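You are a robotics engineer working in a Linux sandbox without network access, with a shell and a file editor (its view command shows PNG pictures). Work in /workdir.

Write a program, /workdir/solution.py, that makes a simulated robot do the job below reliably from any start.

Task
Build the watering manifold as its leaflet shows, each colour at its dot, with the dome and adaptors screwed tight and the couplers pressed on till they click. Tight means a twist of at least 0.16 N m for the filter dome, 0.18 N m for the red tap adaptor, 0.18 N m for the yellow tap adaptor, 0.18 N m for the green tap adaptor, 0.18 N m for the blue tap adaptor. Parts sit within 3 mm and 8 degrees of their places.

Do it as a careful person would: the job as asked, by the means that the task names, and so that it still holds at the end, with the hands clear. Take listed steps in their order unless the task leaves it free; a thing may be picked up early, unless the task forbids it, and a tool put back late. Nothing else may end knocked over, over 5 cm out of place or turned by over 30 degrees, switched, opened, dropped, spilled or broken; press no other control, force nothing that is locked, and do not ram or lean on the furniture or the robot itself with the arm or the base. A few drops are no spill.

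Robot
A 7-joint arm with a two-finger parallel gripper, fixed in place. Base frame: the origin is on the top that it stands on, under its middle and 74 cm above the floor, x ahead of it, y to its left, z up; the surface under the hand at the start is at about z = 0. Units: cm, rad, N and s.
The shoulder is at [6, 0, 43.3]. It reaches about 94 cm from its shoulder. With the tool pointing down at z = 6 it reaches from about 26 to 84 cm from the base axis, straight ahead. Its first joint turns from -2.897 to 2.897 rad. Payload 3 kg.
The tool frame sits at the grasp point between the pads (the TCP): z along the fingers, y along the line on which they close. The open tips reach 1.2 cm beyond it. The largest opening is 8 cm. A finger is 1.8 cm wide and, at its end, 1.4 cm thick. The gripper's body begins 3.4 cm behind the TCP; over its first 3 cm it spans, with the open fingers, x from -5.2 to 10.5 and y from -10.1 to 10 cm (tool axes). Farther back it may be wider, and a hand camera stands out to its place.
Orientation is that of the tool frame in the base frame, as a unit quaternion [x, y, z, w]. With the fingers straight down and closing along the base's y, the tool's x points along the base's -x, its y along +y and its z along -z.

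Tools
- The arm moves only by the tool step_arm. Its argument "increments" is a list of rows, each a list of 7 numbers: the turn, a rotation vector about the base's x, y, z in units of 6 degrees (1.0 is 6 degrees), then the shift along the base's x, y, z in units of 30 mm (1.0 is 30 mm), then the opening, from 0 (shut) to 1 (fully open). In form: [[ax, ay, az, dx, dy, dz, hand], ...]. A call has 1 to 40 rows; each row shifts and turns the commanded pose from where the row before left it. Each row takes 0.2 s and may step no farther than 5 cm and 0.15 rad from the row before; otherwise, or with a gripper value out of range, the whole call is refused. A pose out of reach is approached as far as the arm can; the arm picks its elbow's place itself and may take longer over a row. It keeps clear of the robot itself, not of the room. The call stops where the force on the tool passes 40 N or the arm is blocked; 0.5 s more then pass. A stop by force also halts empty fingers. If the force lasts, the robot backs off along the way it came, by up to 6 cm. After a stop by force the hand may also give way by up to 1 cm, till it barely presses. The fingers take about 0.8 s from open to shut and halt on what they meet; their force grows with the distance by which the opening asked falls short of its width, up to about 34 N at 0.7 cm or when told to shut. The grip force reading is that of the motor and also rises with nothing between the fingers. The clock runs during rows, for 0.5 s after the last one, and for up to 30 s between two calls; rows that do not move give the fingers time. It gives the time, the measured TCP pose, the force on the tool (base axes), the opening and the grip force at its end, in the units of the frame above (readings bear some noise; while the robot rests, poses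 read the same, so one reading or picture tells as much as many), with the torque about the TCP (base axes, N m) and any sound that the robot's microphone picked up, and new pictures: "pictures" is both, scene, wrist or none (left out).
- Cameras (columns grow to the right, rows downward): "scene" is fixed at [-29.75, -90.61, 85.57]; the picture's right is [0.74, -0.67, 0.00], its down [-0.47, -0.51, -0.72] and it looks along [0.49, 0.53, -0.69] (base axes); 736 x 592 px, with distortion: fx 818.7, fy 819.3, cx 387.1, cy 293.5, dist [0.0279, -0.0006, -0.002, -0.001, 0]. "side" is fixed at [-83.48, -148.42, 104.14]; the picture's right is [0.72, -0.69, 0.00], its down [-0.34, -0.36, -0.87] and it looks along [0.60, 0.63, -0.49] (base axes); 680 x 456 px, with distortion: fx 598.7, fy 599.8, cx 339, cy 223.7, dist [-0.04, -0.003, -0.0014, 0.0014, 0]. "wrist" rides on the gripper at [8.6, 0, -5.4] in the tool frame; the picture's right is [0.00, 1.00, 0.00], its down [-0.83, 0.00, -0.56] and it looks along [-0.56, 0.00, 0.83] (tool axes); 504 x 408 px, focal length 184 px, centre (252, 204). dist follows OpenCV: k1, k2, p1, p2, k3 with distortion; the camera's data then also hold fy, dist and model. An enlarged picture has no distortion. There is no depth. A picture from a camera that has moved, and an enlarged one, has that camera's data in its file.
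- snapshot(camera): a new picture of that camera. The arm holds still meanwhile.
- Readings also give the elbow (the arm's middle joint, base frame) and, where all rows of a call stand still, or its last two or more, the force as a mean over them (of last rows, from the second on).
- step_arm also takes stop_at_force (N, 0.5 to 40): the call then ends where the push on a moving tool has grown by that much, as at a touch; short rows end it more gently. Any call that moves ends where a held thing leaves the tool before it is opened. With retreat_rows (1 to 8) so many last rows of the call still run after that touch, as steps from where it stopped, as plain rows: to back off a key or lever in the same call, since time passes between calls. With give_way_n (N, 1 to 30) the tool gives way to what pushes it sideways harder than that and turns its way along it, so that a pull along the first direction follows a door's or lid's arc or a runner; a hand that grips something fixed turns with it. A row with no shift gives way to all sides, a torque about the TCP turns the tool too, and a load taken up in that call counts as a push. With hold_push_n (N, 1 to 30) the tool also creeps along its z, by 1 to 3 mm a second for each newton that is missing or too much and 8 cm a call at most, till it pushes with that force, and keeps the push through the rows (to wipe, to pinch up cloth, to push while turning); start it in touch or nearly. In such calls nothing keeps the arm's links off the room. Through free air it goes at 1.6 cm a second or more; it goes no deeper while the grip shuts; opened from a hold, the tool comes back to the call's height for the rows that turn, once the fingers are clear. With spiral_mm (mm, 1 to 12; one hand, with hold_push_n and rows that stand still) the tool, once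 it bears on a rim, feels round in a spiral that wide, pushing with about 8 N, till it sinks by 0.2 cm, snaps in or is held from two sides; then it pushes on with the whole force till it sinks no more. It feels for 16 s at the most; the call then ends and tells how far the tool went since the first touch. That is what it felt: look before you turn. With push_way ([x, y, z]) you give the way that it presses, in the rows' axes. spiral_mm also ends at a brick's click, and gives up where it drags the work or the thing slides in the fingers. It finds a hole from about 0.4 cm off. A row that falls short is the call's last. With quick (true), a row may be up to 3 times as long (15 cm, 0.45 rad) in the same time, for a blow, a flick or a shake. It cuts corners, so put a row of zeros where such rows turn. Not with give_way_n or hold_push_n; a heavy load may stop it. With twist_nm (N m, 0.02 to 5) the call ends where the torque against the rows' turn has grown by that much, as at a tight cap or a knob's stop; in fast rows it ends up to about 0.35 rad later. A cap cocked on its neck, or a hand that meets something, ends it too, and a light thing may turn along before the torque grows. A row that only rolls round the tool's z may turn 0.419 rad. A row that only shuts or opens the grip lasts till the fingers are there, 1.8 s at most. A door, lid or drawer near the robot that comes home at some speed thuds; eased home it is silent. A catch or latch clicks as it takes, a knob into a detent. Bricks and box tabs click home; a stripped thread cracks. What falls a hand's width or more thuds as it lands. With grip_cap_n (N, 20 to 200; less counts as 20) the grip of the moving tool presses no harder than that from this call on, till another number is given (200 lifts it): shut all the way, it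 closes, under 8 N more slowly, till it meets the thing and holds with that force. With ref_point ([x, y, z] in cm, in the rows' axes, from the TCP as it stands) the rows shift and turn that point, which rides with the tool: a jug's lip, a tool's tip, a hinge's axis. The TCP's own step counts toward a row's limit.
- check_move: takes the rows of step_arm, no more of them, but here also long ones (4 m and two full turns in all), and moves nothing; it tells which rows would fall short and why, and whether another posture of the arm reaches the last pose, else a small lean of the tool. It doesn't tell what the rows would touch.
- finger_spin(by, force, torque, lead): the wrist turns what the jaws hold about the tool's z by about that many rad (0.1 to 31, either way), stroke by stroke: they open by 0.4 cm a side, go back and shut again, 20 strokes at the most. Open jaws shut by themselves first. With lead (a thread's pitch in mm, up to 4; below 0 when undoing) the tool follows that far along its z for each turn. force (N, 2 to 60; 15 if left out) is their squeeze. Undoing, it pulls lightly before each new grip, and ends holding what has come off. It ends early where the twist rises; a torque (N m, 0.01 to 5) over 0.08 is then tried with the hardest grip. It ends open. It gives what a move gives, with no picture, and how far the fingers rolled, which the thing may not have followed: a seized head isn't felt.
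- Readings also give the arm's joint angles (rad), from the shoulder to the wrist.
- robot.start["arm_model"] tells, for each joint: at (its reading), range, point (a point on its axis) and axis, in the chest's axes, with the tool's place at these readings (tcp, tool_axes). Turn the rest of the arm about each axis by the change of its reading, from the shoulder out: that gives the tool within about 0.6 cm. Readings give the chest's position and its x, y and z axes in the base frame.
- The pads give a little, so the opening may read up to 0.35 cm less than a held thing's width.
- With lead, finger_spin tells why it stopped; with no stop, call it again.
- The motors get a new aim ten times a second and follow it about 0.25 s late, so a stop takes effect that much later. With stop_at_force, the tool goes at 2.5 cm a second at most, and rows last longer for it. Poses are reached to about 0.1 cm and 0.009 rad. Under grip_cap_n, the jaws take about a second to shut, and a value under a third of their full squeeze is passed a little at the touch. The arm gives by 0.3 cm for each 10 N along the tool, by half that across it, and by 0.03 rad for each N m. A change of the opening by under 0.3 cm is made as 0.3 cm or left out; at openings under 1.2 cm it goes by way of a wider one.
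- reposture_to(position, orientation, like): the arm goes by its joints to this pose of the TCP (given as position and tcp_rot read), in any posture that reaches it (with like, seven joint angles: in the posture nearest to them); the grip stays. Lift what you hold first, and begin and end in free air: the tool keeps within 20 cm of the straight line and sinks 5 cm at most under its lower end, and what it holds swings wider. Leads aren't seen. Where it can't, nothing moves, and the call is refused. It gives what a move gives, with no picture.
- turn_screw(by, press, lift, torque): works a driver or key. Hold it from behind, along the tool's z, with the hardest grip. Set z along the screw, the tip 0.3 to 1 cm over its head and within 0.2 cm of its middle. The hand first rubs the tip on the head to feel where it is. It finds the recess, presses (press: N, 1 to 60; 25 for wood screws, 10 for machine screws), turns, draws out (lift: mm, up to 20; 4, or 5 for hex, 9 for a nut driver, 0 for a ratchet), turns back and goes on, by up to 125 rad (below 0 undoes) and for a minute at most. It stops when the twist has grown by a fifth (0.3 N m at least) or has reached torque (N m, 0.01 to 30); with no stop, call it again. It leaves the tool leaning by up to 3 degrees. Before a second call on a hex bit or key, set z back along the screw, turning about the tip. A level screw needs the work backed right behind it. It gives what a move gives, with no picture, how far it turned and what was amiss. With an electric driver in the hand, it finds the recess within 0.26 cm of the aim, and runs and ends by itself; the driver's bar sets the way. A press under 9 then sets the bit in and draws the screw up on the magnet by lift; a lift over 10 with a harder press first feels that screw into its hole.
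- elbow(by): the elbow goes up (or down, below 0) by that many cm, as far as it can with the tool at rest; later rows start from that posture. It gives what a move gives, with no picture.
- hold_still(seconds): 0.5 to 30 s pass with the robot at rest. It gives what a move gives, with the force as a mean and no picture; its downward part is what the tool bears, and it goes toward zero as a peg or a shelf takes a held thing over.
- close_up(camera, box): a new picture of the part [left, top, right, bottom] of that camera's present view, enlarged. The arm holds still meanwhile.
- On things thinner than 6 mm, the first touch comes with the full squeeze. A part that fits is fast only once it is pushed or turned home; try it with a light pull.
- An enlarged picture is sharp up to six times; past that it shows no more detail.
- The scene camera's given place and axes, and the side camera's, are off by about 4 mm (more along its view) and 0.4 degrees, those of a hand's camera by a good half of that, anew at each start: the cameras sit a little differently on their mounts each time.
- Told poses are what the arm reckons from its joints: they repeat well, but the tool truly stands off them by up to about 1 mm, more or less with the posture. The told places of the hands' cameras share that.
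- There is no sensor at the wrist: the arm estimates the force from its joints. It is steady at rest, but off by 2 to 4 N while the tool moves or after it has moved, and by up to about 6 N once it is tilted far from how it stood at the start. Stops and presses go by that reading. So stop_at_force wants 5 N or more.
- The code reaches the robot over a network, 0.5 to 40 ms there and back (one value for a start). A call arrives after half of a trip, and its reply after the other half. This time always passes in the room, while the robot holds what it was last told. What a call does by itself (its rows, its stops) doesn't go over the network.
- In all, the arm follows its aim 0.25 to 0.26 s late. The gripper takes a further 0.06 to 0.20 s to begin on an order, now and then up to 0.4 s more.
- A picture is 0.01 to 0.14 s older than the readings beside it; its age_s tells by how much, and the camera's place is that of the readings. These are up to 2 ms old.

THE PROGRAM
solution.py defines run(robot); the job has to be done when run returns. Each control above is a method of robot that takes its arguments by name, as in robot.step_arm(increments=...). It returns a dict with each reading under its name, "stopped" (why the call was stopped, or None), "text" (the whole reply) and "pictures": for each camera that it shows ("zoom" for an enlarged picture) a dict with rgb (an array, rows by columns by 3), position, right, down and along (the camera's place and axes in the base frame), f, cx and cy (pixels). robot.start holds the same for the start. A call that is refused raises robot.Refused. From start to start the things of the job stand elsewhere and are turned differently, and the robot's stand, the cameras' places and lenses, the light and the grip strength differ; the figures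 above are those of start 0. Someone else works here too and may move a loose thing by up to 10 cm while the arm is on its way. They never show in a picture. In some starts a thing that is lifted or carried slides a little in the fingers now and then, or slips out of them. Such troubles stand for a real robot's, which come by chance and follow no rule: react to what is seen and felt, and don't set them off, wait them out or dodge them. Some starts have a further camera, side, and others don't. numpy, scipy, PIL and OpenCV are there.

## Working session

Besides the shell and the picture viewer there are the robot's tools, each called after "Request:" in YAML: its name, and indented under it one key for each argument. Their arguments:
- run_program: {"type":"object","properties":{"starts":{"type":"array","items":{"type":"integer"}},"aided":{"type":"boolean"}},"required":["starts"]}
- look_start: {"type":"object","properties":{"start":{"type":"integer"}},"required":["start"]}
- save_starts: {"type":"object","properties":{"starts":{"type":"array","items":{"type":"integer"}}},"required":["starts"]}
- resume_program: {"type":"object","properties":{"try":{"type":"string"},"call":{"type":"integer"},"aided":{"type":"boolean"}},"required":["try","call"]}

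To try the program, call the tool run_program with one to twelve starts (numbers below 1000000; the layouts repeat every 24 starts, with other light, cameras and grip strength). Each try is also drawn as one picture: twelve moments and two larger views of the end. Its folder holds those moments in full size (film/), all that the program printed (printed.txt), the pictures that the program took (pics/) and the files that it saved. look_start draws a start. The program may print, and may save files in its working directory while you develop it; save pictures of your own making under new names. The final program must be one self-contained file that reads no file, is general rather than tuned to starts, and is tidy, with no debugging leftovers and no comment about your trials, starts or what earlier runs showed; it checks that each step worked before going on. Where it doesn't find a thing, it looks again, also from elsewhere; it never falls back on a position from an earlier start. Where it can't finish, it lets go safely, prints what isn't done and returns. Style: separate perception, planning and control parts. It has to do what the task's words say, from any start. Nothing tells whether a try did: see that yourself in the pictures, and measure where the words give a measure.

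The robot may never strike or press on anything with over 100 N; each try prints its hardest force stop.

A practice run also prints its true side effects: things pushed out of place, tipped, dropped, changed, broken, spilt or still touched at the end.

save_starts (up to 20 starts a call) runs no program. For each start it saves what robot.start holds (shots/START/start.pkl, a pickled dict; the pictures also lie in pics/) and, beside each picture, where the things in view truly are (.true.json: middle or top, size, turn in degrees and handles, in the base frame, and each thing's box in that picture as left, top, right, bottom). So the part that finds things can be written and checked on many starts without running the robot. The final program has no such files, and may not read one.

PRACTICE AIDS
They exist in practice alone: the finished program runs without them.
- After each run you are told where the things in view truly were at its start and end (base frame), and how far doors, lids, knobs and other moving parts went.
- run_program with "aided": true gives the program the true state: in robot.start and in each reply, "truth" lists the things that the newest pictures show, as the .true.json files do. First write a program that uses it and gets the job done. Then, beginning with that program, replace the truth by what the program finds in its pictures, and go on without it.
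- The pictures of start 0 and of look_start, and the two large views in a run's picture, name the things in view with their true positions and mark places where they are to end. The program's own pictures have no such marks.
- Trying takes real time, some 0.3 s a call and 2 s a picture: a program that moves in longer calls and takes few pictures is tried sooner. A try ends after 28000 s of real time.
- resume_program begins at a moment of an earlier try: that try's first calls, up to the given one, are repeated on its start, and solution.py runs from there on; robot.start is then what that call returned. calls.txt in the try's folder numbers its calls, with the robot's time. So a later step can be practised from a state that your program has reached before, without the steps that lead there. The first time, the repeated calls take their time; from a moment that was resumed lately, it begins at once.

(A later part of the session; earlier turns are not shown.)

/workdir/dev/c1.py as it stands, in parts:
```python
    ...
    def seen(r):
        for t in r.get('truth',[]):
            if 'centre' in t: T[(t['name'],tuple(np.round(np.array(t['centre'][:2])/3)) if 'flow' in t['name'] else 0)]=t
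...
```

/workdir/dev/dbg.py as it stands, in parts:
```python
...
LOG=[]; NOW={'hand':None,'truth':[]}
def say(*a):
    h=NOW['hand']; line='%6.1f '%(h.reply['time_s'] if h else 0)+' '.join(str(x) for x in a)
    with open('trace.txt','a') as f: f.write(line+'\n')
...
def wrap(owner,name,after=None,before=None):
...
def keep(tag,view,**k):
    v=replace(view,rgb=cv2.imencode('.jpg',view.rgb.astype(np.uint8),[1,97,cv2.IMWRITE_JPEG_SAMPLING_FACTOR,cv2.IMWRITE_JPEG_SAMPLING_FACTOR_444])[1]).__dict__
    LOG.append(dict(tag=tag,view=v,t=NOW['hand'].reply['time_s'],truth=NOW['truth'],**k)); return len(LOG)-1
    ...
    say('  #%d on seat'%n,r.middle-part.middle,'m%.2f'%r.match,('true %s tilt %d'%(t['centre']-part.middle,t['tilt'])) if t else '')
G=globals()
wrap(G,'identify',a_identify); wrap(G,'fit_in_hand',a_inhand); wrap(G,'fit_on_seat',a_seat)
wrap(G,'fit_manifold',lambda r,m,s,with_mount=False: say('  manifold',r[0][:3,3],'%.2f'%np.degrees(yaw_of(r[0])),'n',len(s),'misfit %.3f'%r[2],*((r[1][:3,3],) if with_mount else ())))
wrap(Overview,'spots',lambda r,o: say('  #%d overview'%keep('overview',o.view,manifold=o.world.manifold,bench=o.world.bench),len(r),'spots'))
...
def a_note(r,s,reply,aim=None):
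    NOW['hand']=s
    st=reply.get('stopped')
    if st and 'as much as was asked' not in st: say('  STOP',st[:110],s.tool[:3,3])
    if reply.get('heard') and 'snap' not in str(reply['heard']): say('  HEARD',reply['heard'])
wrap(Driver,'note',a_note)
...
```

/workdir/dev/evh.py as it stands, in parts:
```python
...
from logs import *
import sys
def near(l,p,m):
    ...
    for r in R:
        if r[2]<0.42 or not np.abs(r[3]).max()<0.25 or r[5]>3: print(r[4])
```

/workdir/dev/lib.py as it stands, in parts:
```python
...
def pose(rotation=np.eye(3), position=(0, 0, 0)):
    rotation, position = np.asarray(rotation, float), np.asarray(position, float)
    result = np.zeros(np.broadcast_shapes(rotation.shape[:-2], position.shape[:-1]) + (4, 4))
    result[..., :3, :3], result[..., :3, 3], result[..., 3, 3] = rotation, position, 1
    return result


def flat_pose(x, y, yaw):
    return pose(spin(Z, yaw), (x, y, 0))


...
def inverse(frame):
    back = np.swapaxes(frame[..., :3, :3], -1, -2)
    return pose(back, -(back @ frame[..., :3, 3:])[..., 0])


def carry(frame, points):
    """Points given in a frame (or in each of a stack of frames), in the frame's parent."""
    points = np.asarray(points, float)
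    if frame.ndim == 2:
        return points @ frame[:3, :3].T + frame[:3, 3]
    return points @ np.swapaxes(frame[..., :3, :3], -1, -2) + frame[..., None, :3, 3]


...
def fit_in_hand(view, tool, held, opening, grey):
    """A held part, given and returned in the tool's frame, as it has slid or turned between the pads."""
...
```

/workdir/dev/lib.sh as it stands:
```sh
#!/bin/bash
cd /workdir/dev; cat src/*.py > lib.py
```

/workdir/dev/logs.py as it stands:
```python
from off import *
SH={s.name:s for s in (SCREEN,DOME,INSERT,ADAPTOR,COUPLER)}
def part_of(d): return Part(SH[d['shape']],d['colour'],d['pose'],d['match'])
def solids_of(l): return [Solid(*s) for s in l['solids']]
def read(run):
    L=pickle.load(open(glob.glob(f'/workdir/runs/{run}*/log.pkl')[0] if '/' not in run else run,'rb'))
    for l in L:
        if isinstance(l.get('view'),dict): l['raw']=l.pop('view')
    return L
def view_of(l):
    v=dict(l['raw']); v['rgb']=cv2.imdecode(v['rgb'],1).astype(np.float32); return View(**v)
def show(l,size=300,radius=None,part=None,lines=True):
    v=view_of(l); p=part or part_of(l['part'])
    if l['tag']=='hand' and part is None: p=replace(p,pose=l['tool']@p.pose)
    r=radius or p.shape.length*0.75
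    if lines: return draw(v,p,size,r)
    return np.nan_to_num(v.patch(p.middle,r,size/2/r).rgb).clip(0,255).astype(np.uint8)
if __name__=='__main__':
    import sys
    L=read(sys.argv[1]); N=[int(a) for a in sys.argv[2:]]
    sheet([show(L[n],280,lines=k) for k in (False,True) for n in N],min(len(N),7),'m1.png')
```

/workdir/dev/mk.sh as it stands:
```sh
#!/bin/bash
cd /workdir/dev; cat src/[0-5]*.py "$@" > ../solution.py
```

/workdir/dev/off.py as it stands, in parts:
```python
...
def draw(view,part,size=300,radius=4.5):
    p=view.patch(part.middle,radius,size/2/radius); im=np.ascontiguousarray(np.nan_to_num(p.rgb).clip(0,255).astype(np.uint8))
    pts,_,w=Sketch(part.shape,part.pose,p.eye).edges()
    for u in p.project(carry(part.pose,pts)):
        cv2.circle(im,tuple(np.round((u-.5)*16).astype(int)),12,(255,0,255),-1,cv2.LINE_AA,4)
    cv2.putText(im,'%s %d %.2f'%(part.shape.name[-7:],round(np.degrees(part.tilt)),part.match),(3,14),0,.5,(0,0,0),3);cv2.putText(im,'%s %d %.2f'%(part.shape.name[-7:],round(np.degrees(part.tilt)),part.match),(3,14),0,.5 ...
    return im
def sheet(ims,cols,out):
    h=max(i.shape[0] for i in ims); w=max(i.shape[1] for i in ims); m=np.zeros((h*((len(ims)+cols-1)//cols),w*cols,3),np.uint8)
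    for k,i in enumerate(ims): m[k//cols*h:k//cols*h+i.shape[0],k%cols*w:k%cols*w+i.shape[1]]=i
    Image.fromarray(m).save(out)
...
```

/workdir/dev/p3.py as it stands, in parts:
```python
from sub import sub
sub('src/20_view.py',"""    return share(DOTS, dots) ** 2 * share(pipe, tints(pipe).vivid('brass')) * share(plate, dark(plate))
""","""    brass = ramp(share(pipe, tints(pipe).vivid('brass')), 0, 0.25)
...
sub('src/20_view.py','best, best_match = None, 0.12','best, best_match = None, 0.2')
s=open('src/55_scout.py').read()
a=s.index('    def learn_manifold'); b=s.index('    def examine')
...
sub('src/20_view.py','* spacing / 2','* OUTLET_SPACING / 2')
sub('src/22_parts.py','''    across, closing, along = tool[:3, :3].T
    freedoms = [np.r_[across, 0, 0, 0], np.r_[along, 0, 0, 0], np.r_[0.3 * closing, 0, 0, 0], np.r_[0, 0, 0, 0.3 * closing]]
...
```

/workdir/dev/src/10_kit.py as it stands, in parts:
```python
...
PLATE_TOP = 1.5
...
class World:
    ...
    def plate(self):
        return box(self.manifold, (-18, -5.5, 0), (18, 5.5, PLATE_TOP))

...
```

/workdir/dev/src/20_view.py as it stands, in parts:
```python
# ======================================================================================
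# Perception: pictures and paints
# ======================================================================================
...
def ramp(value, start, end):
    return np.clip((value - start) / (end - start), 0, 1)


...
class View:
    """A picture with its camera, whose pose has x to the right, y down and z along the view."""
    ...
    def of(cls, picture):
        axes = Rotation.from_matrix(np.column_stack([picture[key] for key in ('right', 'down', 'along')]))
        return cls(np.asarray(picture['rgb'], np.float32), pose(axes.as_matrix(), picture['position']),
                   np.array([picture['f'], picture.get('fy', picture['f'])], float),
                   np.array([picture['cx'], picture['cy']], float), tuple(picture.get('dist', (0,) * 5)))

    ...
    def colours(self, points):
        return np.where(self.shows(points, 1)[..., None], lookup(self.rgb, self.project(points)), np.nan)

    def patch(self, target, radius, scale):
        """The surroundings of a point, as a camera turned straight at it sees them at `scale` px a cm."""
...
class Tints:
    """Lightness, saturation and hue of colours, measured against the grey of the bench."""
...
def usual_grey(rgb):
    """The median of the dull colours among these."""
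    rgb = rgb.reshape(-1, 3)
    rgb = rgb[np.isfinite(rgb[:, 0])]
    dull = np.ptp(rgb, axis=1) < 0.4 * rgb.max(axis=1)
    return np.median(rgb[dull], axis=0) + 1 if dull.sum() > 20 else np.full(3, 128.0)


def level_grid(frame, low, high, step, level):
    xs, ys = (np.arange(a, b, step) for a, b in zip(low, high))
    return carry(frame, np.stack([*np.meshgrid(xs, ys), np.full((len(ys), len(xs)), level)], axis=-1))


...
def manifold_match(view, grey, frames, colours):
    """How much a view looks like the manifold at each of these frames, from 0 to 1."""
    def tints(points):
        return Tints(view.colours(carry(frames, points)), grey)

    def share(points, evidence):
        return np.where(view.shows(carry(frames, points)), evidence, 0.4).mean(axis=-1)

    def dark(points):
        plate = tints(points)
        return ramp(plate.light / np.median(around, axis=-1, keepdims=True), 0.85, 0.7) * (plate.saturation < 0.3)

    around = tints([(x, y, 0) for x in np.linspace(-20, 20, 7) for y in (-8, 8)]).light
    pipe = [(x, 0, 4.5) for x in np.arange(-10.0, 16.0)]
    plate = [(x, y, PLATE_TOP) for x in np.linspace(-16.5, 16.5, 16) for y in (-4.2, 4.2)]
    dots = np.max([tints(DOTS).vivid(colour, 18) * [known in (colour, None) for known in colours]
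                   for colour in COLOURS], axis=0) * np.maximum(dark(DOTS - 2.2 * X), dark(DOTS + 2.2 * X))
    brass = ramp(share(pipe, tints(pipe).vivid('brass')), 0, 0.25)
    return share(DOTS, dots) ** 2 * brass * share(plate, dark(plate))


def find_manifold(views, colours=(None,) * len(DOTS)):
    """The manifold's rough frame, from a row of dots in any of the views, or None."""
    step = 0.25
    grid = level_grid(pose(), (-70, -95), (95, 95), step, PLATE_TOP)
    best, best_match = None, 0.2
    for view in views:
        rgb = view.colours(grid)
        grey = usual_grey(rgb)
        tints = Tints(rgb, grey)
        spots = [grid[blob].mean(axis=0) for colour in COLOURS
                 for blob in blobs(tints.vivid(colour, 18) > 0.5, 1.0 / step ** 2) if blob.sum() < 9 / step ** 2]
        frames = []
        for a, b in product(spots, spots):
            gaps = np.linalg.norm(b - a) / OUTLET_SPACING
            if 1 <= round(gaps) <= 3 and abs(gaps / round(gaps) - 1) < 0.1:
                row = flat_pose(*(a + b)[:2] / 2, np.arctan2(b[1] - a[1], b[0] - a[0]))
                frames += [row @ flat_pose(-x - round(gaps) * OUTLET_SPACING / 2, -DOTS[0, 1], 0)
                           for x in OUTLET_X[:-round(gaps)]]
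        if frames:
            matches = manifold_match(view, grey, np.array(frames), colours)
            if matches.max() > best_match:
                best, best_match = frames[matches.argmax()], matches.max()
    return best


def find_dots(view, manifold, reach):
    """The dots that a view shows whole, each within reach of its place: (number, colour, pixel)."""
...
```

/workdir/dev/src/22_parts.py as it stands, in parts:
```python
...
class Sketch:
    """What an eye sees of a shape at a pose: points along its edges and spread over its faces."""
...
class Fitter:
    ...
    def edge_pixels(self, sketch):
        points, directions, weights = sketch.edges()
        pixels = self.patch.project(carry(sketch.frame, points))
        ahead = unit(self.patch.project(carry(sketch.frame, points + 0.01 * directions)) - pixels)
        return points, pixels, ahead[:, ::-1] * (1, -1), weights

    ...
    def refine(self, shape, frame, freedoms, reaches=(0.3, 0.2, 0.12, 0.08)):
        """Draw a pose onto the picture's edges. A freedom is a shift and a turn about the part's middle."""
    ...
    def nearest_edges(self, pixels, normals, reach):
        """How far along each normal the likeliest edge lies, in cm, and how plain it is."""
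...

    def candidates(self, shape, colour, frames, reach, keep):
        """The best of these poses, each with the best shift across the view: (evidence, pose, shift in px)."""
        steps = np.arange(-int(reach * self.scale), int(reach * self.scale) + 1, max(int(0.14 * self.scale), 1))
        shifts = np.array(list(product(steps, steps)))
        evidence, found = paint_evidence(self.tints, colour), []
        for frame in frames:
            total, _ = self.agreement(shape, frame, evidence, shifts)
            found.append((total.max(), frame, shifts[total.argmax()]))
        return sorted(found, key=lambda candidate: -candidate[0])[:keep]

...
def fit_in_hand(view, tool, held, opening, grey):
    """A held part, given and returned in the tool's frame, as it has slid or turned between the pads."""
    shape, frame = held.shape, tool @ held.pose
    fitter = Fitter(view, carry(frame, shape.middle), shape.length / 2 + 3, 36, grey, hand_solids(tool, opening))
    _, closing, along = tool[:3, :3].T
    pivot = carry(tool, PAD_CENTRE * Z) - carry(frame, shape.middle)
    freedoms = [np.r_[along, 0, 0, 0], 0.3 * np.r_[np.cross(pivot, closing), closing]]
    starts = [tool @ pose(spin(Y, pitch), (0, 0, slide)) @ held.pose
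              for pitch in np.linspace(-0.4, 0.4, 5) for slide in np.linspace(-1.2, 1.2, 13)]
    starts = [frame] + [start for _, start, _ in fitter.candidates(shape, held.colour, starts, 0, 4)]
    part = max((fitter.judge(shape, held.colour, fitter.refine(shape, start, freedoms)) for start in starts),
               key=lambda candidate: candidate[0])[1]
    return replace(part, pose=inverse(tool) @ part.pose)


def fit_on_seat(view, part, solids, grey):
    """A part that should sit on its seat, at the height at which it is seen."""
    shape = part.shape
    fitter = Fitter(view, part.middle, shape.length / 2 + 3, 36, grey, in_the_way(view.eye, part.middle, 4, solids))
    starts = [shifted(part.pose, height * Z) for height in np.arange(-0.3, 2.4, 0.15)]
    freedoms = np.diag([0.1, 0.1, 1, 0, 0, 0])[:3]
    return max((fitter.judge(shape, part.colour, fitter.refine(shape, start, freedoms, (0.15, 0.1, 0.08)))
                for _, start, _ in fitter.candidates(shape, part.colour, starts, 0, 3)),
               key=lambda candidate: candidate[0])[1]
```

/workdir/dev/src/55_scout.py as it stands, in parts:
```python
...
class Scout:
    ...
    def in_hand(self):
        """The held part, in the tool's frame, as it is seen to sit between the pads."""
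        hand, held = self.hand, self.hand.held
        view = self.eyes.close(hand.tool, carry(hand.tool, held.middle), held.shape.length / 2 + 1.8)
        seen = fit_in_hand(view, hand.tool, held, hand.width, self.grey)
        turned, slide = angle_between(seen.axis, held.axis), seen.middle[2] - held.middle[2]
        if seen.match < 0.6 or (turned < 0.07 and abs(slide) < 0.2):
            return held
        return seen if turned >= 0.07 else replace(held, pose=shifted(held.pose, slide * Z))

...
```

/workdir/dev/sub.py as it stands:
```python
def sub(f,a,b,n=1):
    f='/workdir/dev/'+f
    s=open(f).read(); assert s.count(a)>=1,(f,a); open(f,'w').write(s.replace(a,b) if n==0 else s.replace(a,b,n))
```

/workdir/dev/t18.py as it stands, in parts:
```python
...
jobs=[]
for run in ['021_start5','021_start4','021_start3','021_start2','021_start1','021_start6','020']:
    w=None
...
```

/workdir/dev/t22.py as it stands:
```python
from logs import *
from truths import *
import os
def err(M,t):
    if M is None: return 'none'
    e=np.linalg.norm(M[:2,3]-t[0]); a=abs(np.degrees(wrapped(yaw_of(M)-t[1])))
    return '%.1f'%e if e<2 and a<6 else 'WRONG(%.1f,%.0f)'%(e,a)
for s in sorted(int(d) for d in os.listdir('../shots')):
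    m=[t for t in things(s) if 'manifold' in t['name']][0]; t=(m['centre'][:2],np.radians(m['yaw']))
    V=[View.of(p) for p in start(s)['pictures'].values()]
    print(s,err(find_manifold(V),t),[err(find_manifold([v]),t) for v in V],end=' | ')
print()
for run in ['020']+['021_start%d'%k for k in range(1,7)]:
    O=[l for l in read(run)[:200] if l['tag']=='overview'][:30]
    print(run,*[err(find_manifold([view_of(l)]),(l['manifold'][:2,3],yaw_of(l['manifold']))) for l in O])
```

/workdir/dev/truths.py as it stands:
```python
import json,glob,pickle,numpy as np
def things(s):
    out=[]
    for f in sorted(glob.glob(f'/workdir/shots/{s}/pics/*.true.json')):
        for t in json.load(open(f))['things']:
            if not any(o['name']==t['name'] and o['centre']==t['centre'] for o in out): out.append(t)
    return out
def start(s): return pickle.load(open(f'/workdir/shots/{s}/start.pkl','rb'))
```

```bash
cd /workdir/dev && cat > t25.py <<'E'
from logs import *
ims=[]
for run,n in [('020',34),('021_start4',30),('020',46),('020',37),('020',61)]:
    l=read(run)[n]; v=view_of(l); h=part_of(l['held']); r=fit_in_hand(v,l['tool'],h,l['opening'],l['grey'])
    R=h.shape.length*0.7
    ims+= [draw(v,replace(h,pose=l['tool']@h.pose),290,R),draw(v,replace(r,pose=l['tool']@r.pose),290,R)]
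sheet(ims[::2]+ims[1::2],5,'m1.png')
from truths import *
for s,k in [(31,'scene'),(7,'wrist')]:
    v=View.of(start(s)['pictures'][k]); M=find_manifold([v])
    grid = level_grid(pose(), (-70, -95), (95, 95), .25, PLATE_TOP); grey=usual_grey(v.colours(grid))
    for sh in (-6.5,0,6.5):
        F=M@flat_pose(sh,0,0); t=Tints(v.colours(carry(F,[(x, y, PLATE_TOP) for y in (-4.2, 4.2) for x in np.linspace(-16.5, 16.5, 16) ])),grey)
        a=Tints(v.colours(carry(F,[(x, y, 0) for y in (-8, 8) for x in np.linspace(-20, 20, 7) ])),grey)
        print(s,sh,manifold_match(v,grey,F[None],(None,)*4),t.light.round(1),a.light.round(1))
E
python3 t25.py
```

```text
31 -6.5 [0.11] [0.8 0.8 0.8 0.8 0.8 0.7 0.5 0.6 0.8 0.4 0.4 0.6 0.5 0.5 1.  0.5 0.8 0.8 0.8 0.8 0.8 0.1 0.4 0.3 0.3 0.2 0.4 0.4 0.2 0.4 0.4 0.4] [0.8 0.8 0.9 0.8 0.9 0.9 0.9 0.8 0.8 0.5 0.4 0.4 0.5 0.5]
31 0 [0.32] [0.8 0.8 0.7 0.5 0.7 0.8 0.4 0.4 0.6 0.5 0.4 1.  0.5 0.5 0.7 0.5 0.8 0.8 0.1 0.4 0.3 0.3 0.2 0.4 0.4 0.2 0.3 0.4 0.5 0.4 0.4 1. ] [0.8 0.9 0.8 0.9 0.9 0.9 0.7 0.8 0.5 0.4 0.4 0.5 0.5 0.5]
31 6.5 [0.16] [0.5 0.7 0.7 0.4 0.4 0.6 0.5 0.5 1.  0.5 0.5 0.7 0.5 0.5 0.8 0.5 0.3 0.3 0.3 0.2 0.4 0.4 0.2 0.3 0.4 0.5 0.4 0.4 0.9 0.8 0.5 0.5] [0.9 0.8 0.9 0.9 0.9 0.7 0.9 0.5 0.4 0.4 0.5 0.5 0.5 0.6]
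7 -6.5 [0.26] [0.6 0.6 0.9 0.5 0.5 0.8 0.6 0.6 1.1 0.6 0.6 0.7 0.6 0.6 0.8 0.6 0.4 0.4 0.4 0.4 0.4 0.4 0.4 0.4 0.5 0.5 0.4 0.5 0.5 0.5 0.5 0.5] [1.  1.  1.  1.  1.  0.8 1.  0.5 0.5 0.5 0.6 0.6 0.6 0.7]
7 0 [0.41] [0.5 0.5 0.8 0.6 0.6 1.1 0.6 0.6 0.8 0.6 0.6 0.9 0.6 0.7 0.5 1.2 0.4 0.4 0.4 0.4 0.4 0.5 0.5 0.4 0.5 0.5 0.5 0.5 0.5 0.8 1.  1. ] [1.  1.  1.  1.  0.8 1.  1.  0.5 0.5 0.6 0.6 0.7 0.7 1. ]
7 6.5 [0.15] [0.6 0.6 1.1 0.6 0.6 0.8 0.6 0.6 0.9 0.6 0.7 0.5 1.1 1.2 1.2 1.  0.4 0.4 0.5 0.5 0.5 0.5 0.5 0.5 0.5 0.5 0.8 1.  1.  1.  1.  1. ] [1.  1.  1.  0.9 1.  0.1 1.  0.5 0.5 0.6 0.7 0.7 1.  1. ]
```

View /workdir/dev/m1.png

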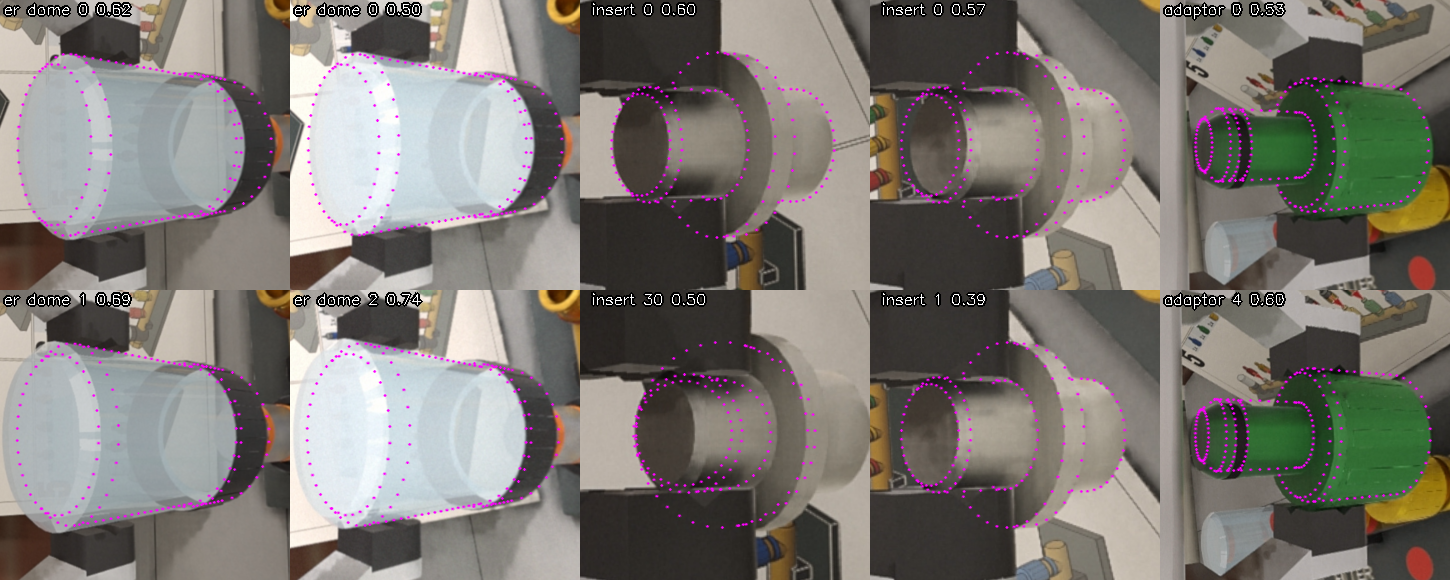

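```bash
cd /workdir/dev && cat > p4.py <<'E'
from sub import sub
sub('src/20_view.py',"""        return ramp(plate.light / np.median(around, axis=-1, keepdims=True), 0.85, 0.7) * (plate.saturation < 0.3)
""","""        return ramp(plate.light / lit_bench, 0.8, 0.65) * (plate.saturation < 0.3)
""")
sub('src/20_view.py',"""    pipe = [(x, 0, 4.5)""","""    lit_bench = np.percentile(around, 75, axis=-1, keepdims=True)
    pipe = [(x, 0, 4.5)""")
s=open('src/22_parts.py').read()
a=s.index('    starts = [frame] + [start for _, start, _ in fitter.candidates(shape, held.colour'); b=s.index('def fit_on_seat')
s=s[:a]+'''    starts = [frame] + sorted(starts, key=lambda start: -fitter.on_edges(shape, start, 0.15))[:4]
    frames = [fitter.refine(shape, start, freedoms, (0.15, 0.1, 0.08)) for start in starts]
    matches = np.array([fitter.on_edges(shape, frame, 0.08) for frame in frames])
    best = (matches + 0.06 * (np.arange(len(frames)) == 0)).argmax()
    return replace(held, pose=inverse(tool) @ frames[best], match=matches[best])


'''+s[b:]
s=s.replace('''    def candidates(self''','''    def on_edges(self, shape, frame, reach):
        """How well the edges of a shape at a pose lie on those of the picture, from 0 to 1."""
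        _, pixels, normals, weights = self.edge_pixels(Sketch(shape, frame, self.patch.eye, self.occluders))
        return weights @ self.nearest_edges(pixels, normals, reach)[1] / (weights.sum() + 1) if len(weights) else 0.0

    def candidates(self''')
open('src/22_parts.py','w').write(s)
E
python3 p4.py; ./lib.sh; python3 t22.py | grep -o "[0-9]* WRONG[^|]*\|[0-9]* [0-9.]* \[[^]]*WRONG[^]]*\]\|^02.*"; sed -i 's/if r\[2\]<0.42 or/if "-v" in os.environ.get("V","") or r[2]<0.3 or/; s/^import sys/import sys,os/' evh.py; V=-v python3 evh.py hand 020 021
```

```text
33 0.5 ['WRONG(11.9,42)', '0.5', 'none']
35 0.1 ['0.1', 'WRONG(6.4,0)', '0.8']
020 0.1 none 0.1 0.1 0.1 0.1 0.1 0.0 0.1
021_start1 0.2 none 0.0 0.1 0.1
021_start2 0.2 none 0.1 0.1 0.1
021_start3 none 0.2 0.1 0.1 0.2
021_start4 0.2 0.1 0.1 0.2 0.0 0.2
021_start5 0.1 none 0.0 0.1 0.1 0.0 WRONG(39.1,22) none 0.1 none 0.2 0.1 none 0.2 none none 0.2 0.1 none 0.1 none none 0.1 0.1 0.1 none none WRONG(67.3,84) 0.0 0.2
021_start6 0.4 0.5 0.1 0.2 0.5 WRONG(6.3,1)
hand filter dome 6 match [0.42 0.42 0.52] err [ 0.    0.02 -0.06] sd [0.06 0.04 0.04]
hand filter screen 7 match [0.5  0.55 0.62] err [ 0.    0.02 -0.03] sd [0.07 0.03 0.11]
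hand flow insert 4 match [0.44 0.45 0.46] err [-0.12  0.    0.07] sd [0.06 0.04 0.07]
hand hose coupler 5 match [0.43 0.48 0.69] err [ 0.01  0.   -0.  ] sd [0.05 0.03 0.04]
hand tap adaptor 4 match [0.26 0.27 0.35] err [-0.04  0.    0.01] sd [0.06 0.03 0.04]
020_start0 #30 hand filter screen m0.61 moved [ 0.04 -0.    0.08] err [-0.08  0.02  0.17] pitch -1.4 true tilt 0
020_start0 #34 hand filter dome m0.43 moved [ 0.08 -0.   -0.07] err [-0.06 -0.03 -0.04] pitch -3.0 true tilt 0
020_start0 #37 hand flow insert m0.49 moved [0.02 0.   0.11] err [-0.2  -0.01  0.15] pitch -0.9 true tilt 1
020_start0 #40 hand flow insert m0.46 moved [0.02 0.   0.08] err [-0.14  0.06  0.1 ] pitch -0.8 true tilt 0
020_start0 #46 hand flow insert m0.44 moved [-0.01 -0.   -0.03] err [-0.05 -0.04 -0.04] pitch 0.2 true tilt 0
020_start0 #49 hand flow insert m0.46 moved [0.02 0.   0.09] err [-0.09 -0.    0.07] pitch -0.6 true tilt 0
020_start0 #53 hand tap adaptor m0.71 moved [-0.01 -0.   -0.  ] err [-0.    0.02 -0.02] pitch -0.6 true tilt 0
020_start0 #57 hand tap adaptor m0.42 moved [-0.02 -0.    0.04] err [-0.    0.01  0.08] pitch -1.9 true tilt 0
020_start0 #61 hand tap adaptor m0.26 moved [ 0.    0.   -0.02] err [-0.15  0.02  0.  ] pitch 0.1 true tilt 0
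020_start0 #65 hand tap adaptor m0.29 moved [ 0.   -0.   -0.01] err [ 0.   -0.04 -0.01] pitch 0.2 true tilt 0
020_start0 #68 hand hose coupler m0.56 moved [-0.   -0.   -0.03] err [ 0.04  0.02 -0.03] pitch 0.3 true tilt 0
020_start0 #72 hand hose coupler m0.69 moved [ 0.01 -0.    0.03] err [-0.08 -0.01  0.06] pitch -1.0 true tilt 0
020_start0 #83 hand hose coupler m0.72 moved [-0.    0.   -0.01] err [ 0.04 -0.05 -0.07] pitch 0.4 true tilt 0
020_start0 #88 hand hose coupler m0.71 moved [ 0.    0.   -0.01] err [-0.01  0.04  0.01] pitch -0.2 true tilt 0
020_start0 #98 hand hose coupler m0.43 moved [ 0. -0. -0.] err [0.05 0.02 0.02] pitch -0.3 true tilt 0
021_start1 #20 hand filter screen m0.69 moved [-0.04  0.   -0.17] err [-0.   -0.02 -0.17] pitch 1.2 true tilt 1
021_start1 #25 hand filter dome m0.52 moved [ 0.02  0.   -0.12] err [ 0.11  0.05 -0.12] pitch -0.9 true tilt 0
021_start2 #26 hand filter screen m0.68 moved [0.01 0.   0.02] err [-0.01  0.    0.06] pitch -0.6 true tilt 0
021_start2 #30 hand filter dome m0.54 moved [-0.02 -0.   -0.05] err [ 0.06  0.01 -0.03] pitch 0.6 true tilt 0
021_start3 #23 hand filter screen m0.64 moved [-0.03  0.   -0.16] err [ 0.    0.02 -0.15] pitch 1.0 true tilt 0
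021_start3 #28 hand filter dome m0.52 moved [ 0.03  0.   -0.06] err [-0.05  0.01 -0.02] pitch -1.1 true tilt 0
021_start4 #20 hand filter screen m0.50 moved [-0.    0.   -0.02] err [0.07 0.03 0.  ] pitch -0.0 true tilt 0
021_start4 #30 hand filter dome m0.42 moved [ 0.04 -0.    0.01] err [-0.02 -0.02 -0.03] pitch -1.4 true tilt 0
021_start5 #30 hand filter screen m0.59 moved [-0.    0.   -0.06] err [ 0.13  0.04 -0.02] pitch -0.0 true tilt 0
021_start6 #24 hand filter screen m0.62 moved [-0.02 -0.   -0.12] err [-0.1   0.09 -0.13] pitch 0.8 true tilt 0
021_start6 #28 hand filter dome m0.53 moved [ 0.01 -0.   -0.09] err [-0.03  0.09 -0.1 ] pitch -0.2 true tilt 0
```

```bash
cd /workdir/dev && cat > t26.py <<'E'
import lib
from logs import *
from truths import *
import os
old=lib.manifold_match; B=[]
def mm(*a):
    r=old(*a); B.append(r.max()); return r
lib.manifold_match=mm
for s in sorted(int(d) for d in os.listdir('../shots')):
    B.clear(); find_manifold([View.of(p) for p in start(s)['pictures'].values()]); print(s,np.array(B),end=' | ')
print()
O=[l for l in read('021_start5')[:200] if l['tag']=='overview'][:30]
for l in O:
    B.clear(); M=find_manifold([view_of(l)]); print(np.array(B),M is not None and round(np.linalg.norm(M[:2,3]-l['manifold'][:2,3])),end=' | ')
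E
python3 t26.py
```

```text
0 [0.57 0.83 0.45] | 1 [0.77 0.85 0.84] | 2 [0.84 0.41 0.56] | 3 [0.78 0.88 0.41] | 4 [0.81 0.62 0.82] | 5 [0.88 0.78 0.82] | 6 [0.85 0.49 0.53] | 7 [0.61 0.84 0.68] | 8 [0.84 0.84 0.81] | 9 [0.6  0.75 0.58] | 10 [0.82 0.64 0.81] | 11 [0.81 0.68 0.8 ] | 12 [0.69 0.81 0.82] | 13 [0.75 0.84 0.76] | 24 [0.57 0.43 0.84] | 25 [0.62 0.7  0.86] | 26 [0.78 0.84 0.84] | 27 [0.88 0.88 0.5 ] | 28 [0.81 0.46 0.81] | 29 [0.84 0.82 0.85] | 30 [0.81 0.83 0.42] | 31 [0.66 0.83 0.7 ] | 32 [0.75 0.82 0.83] | 33 [0.34 0.46 0.13] | 34 [0.81 0.34 0.44] | 35 [0.84 0.34 0.81] | 36 [0.75 0.81 0.77] | 37 [0.86 0.05 0.08] | 48 [0.57 0.85 0.65] | 49 [0.13 0.4  0.3 ] | 50 [0.82 0.61 0.69] | 51 [0.85 0.75 0.73] | 52 [0.72 0.84 0.81] | 53 [0.82 0.5  0.84] | 
[0.3] 0 | [] False | [0.52] 0 | [0.22] 0 | [0.79] 0 | [0.29] 0 | [0.25] 39 | [] False | [0.51] 0 | [] False | [0.51] 0 | [0.33] 0 | [] False | [0.34] 0 | [] False | [] False | [0.54] 0 | [0.33] 0 | [] False | [0.34] 0 | [] False | [0.] False | [0.64] 0 | [0.82] 0 | [0.43] 0 | [] False | [] False | [0.2] 67 | [0.34] 0 | [0.56] 0 | 
```

```bash
cd /workdir/dev && cat > p5.py <<'E'
from sub import sub
sub('src/20_view.py','best, best_match = None, 0.2','best, best_match = None, 0.36')
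sub('src/55_scout.py','if seen.match < 0.6 or','if seen.match < 0.35 or')
sub('dbg.py',"""    st=reply.get('stopped')
""","""    st=reply.get('stopped')
    if reply['time_s']>LIMIT: raise KeyError('time guard')
""")
sub('dbg.py',"LOG=[];","LIMIT=3000; LOG=[];")
sub('dbg.py',"""G=globals()
""","""G=globals()
wrap(Scout,'views_of_dots',lambda r,s,d: say('  #%d..'%[keep('cal',v,manifold=s.world.manifold) for pair in r for v in pair][0],'dots from',d,[len(find_dots(c,s.world.manifold,0.8)) for w,c in r]))
""")
E
python3 p5.py; ./mk.sh dbg.py; ./lib.sh; python3 -c "import sys; sys.path.insert(0,'..'); import solution"
```

```text
(no output)
```

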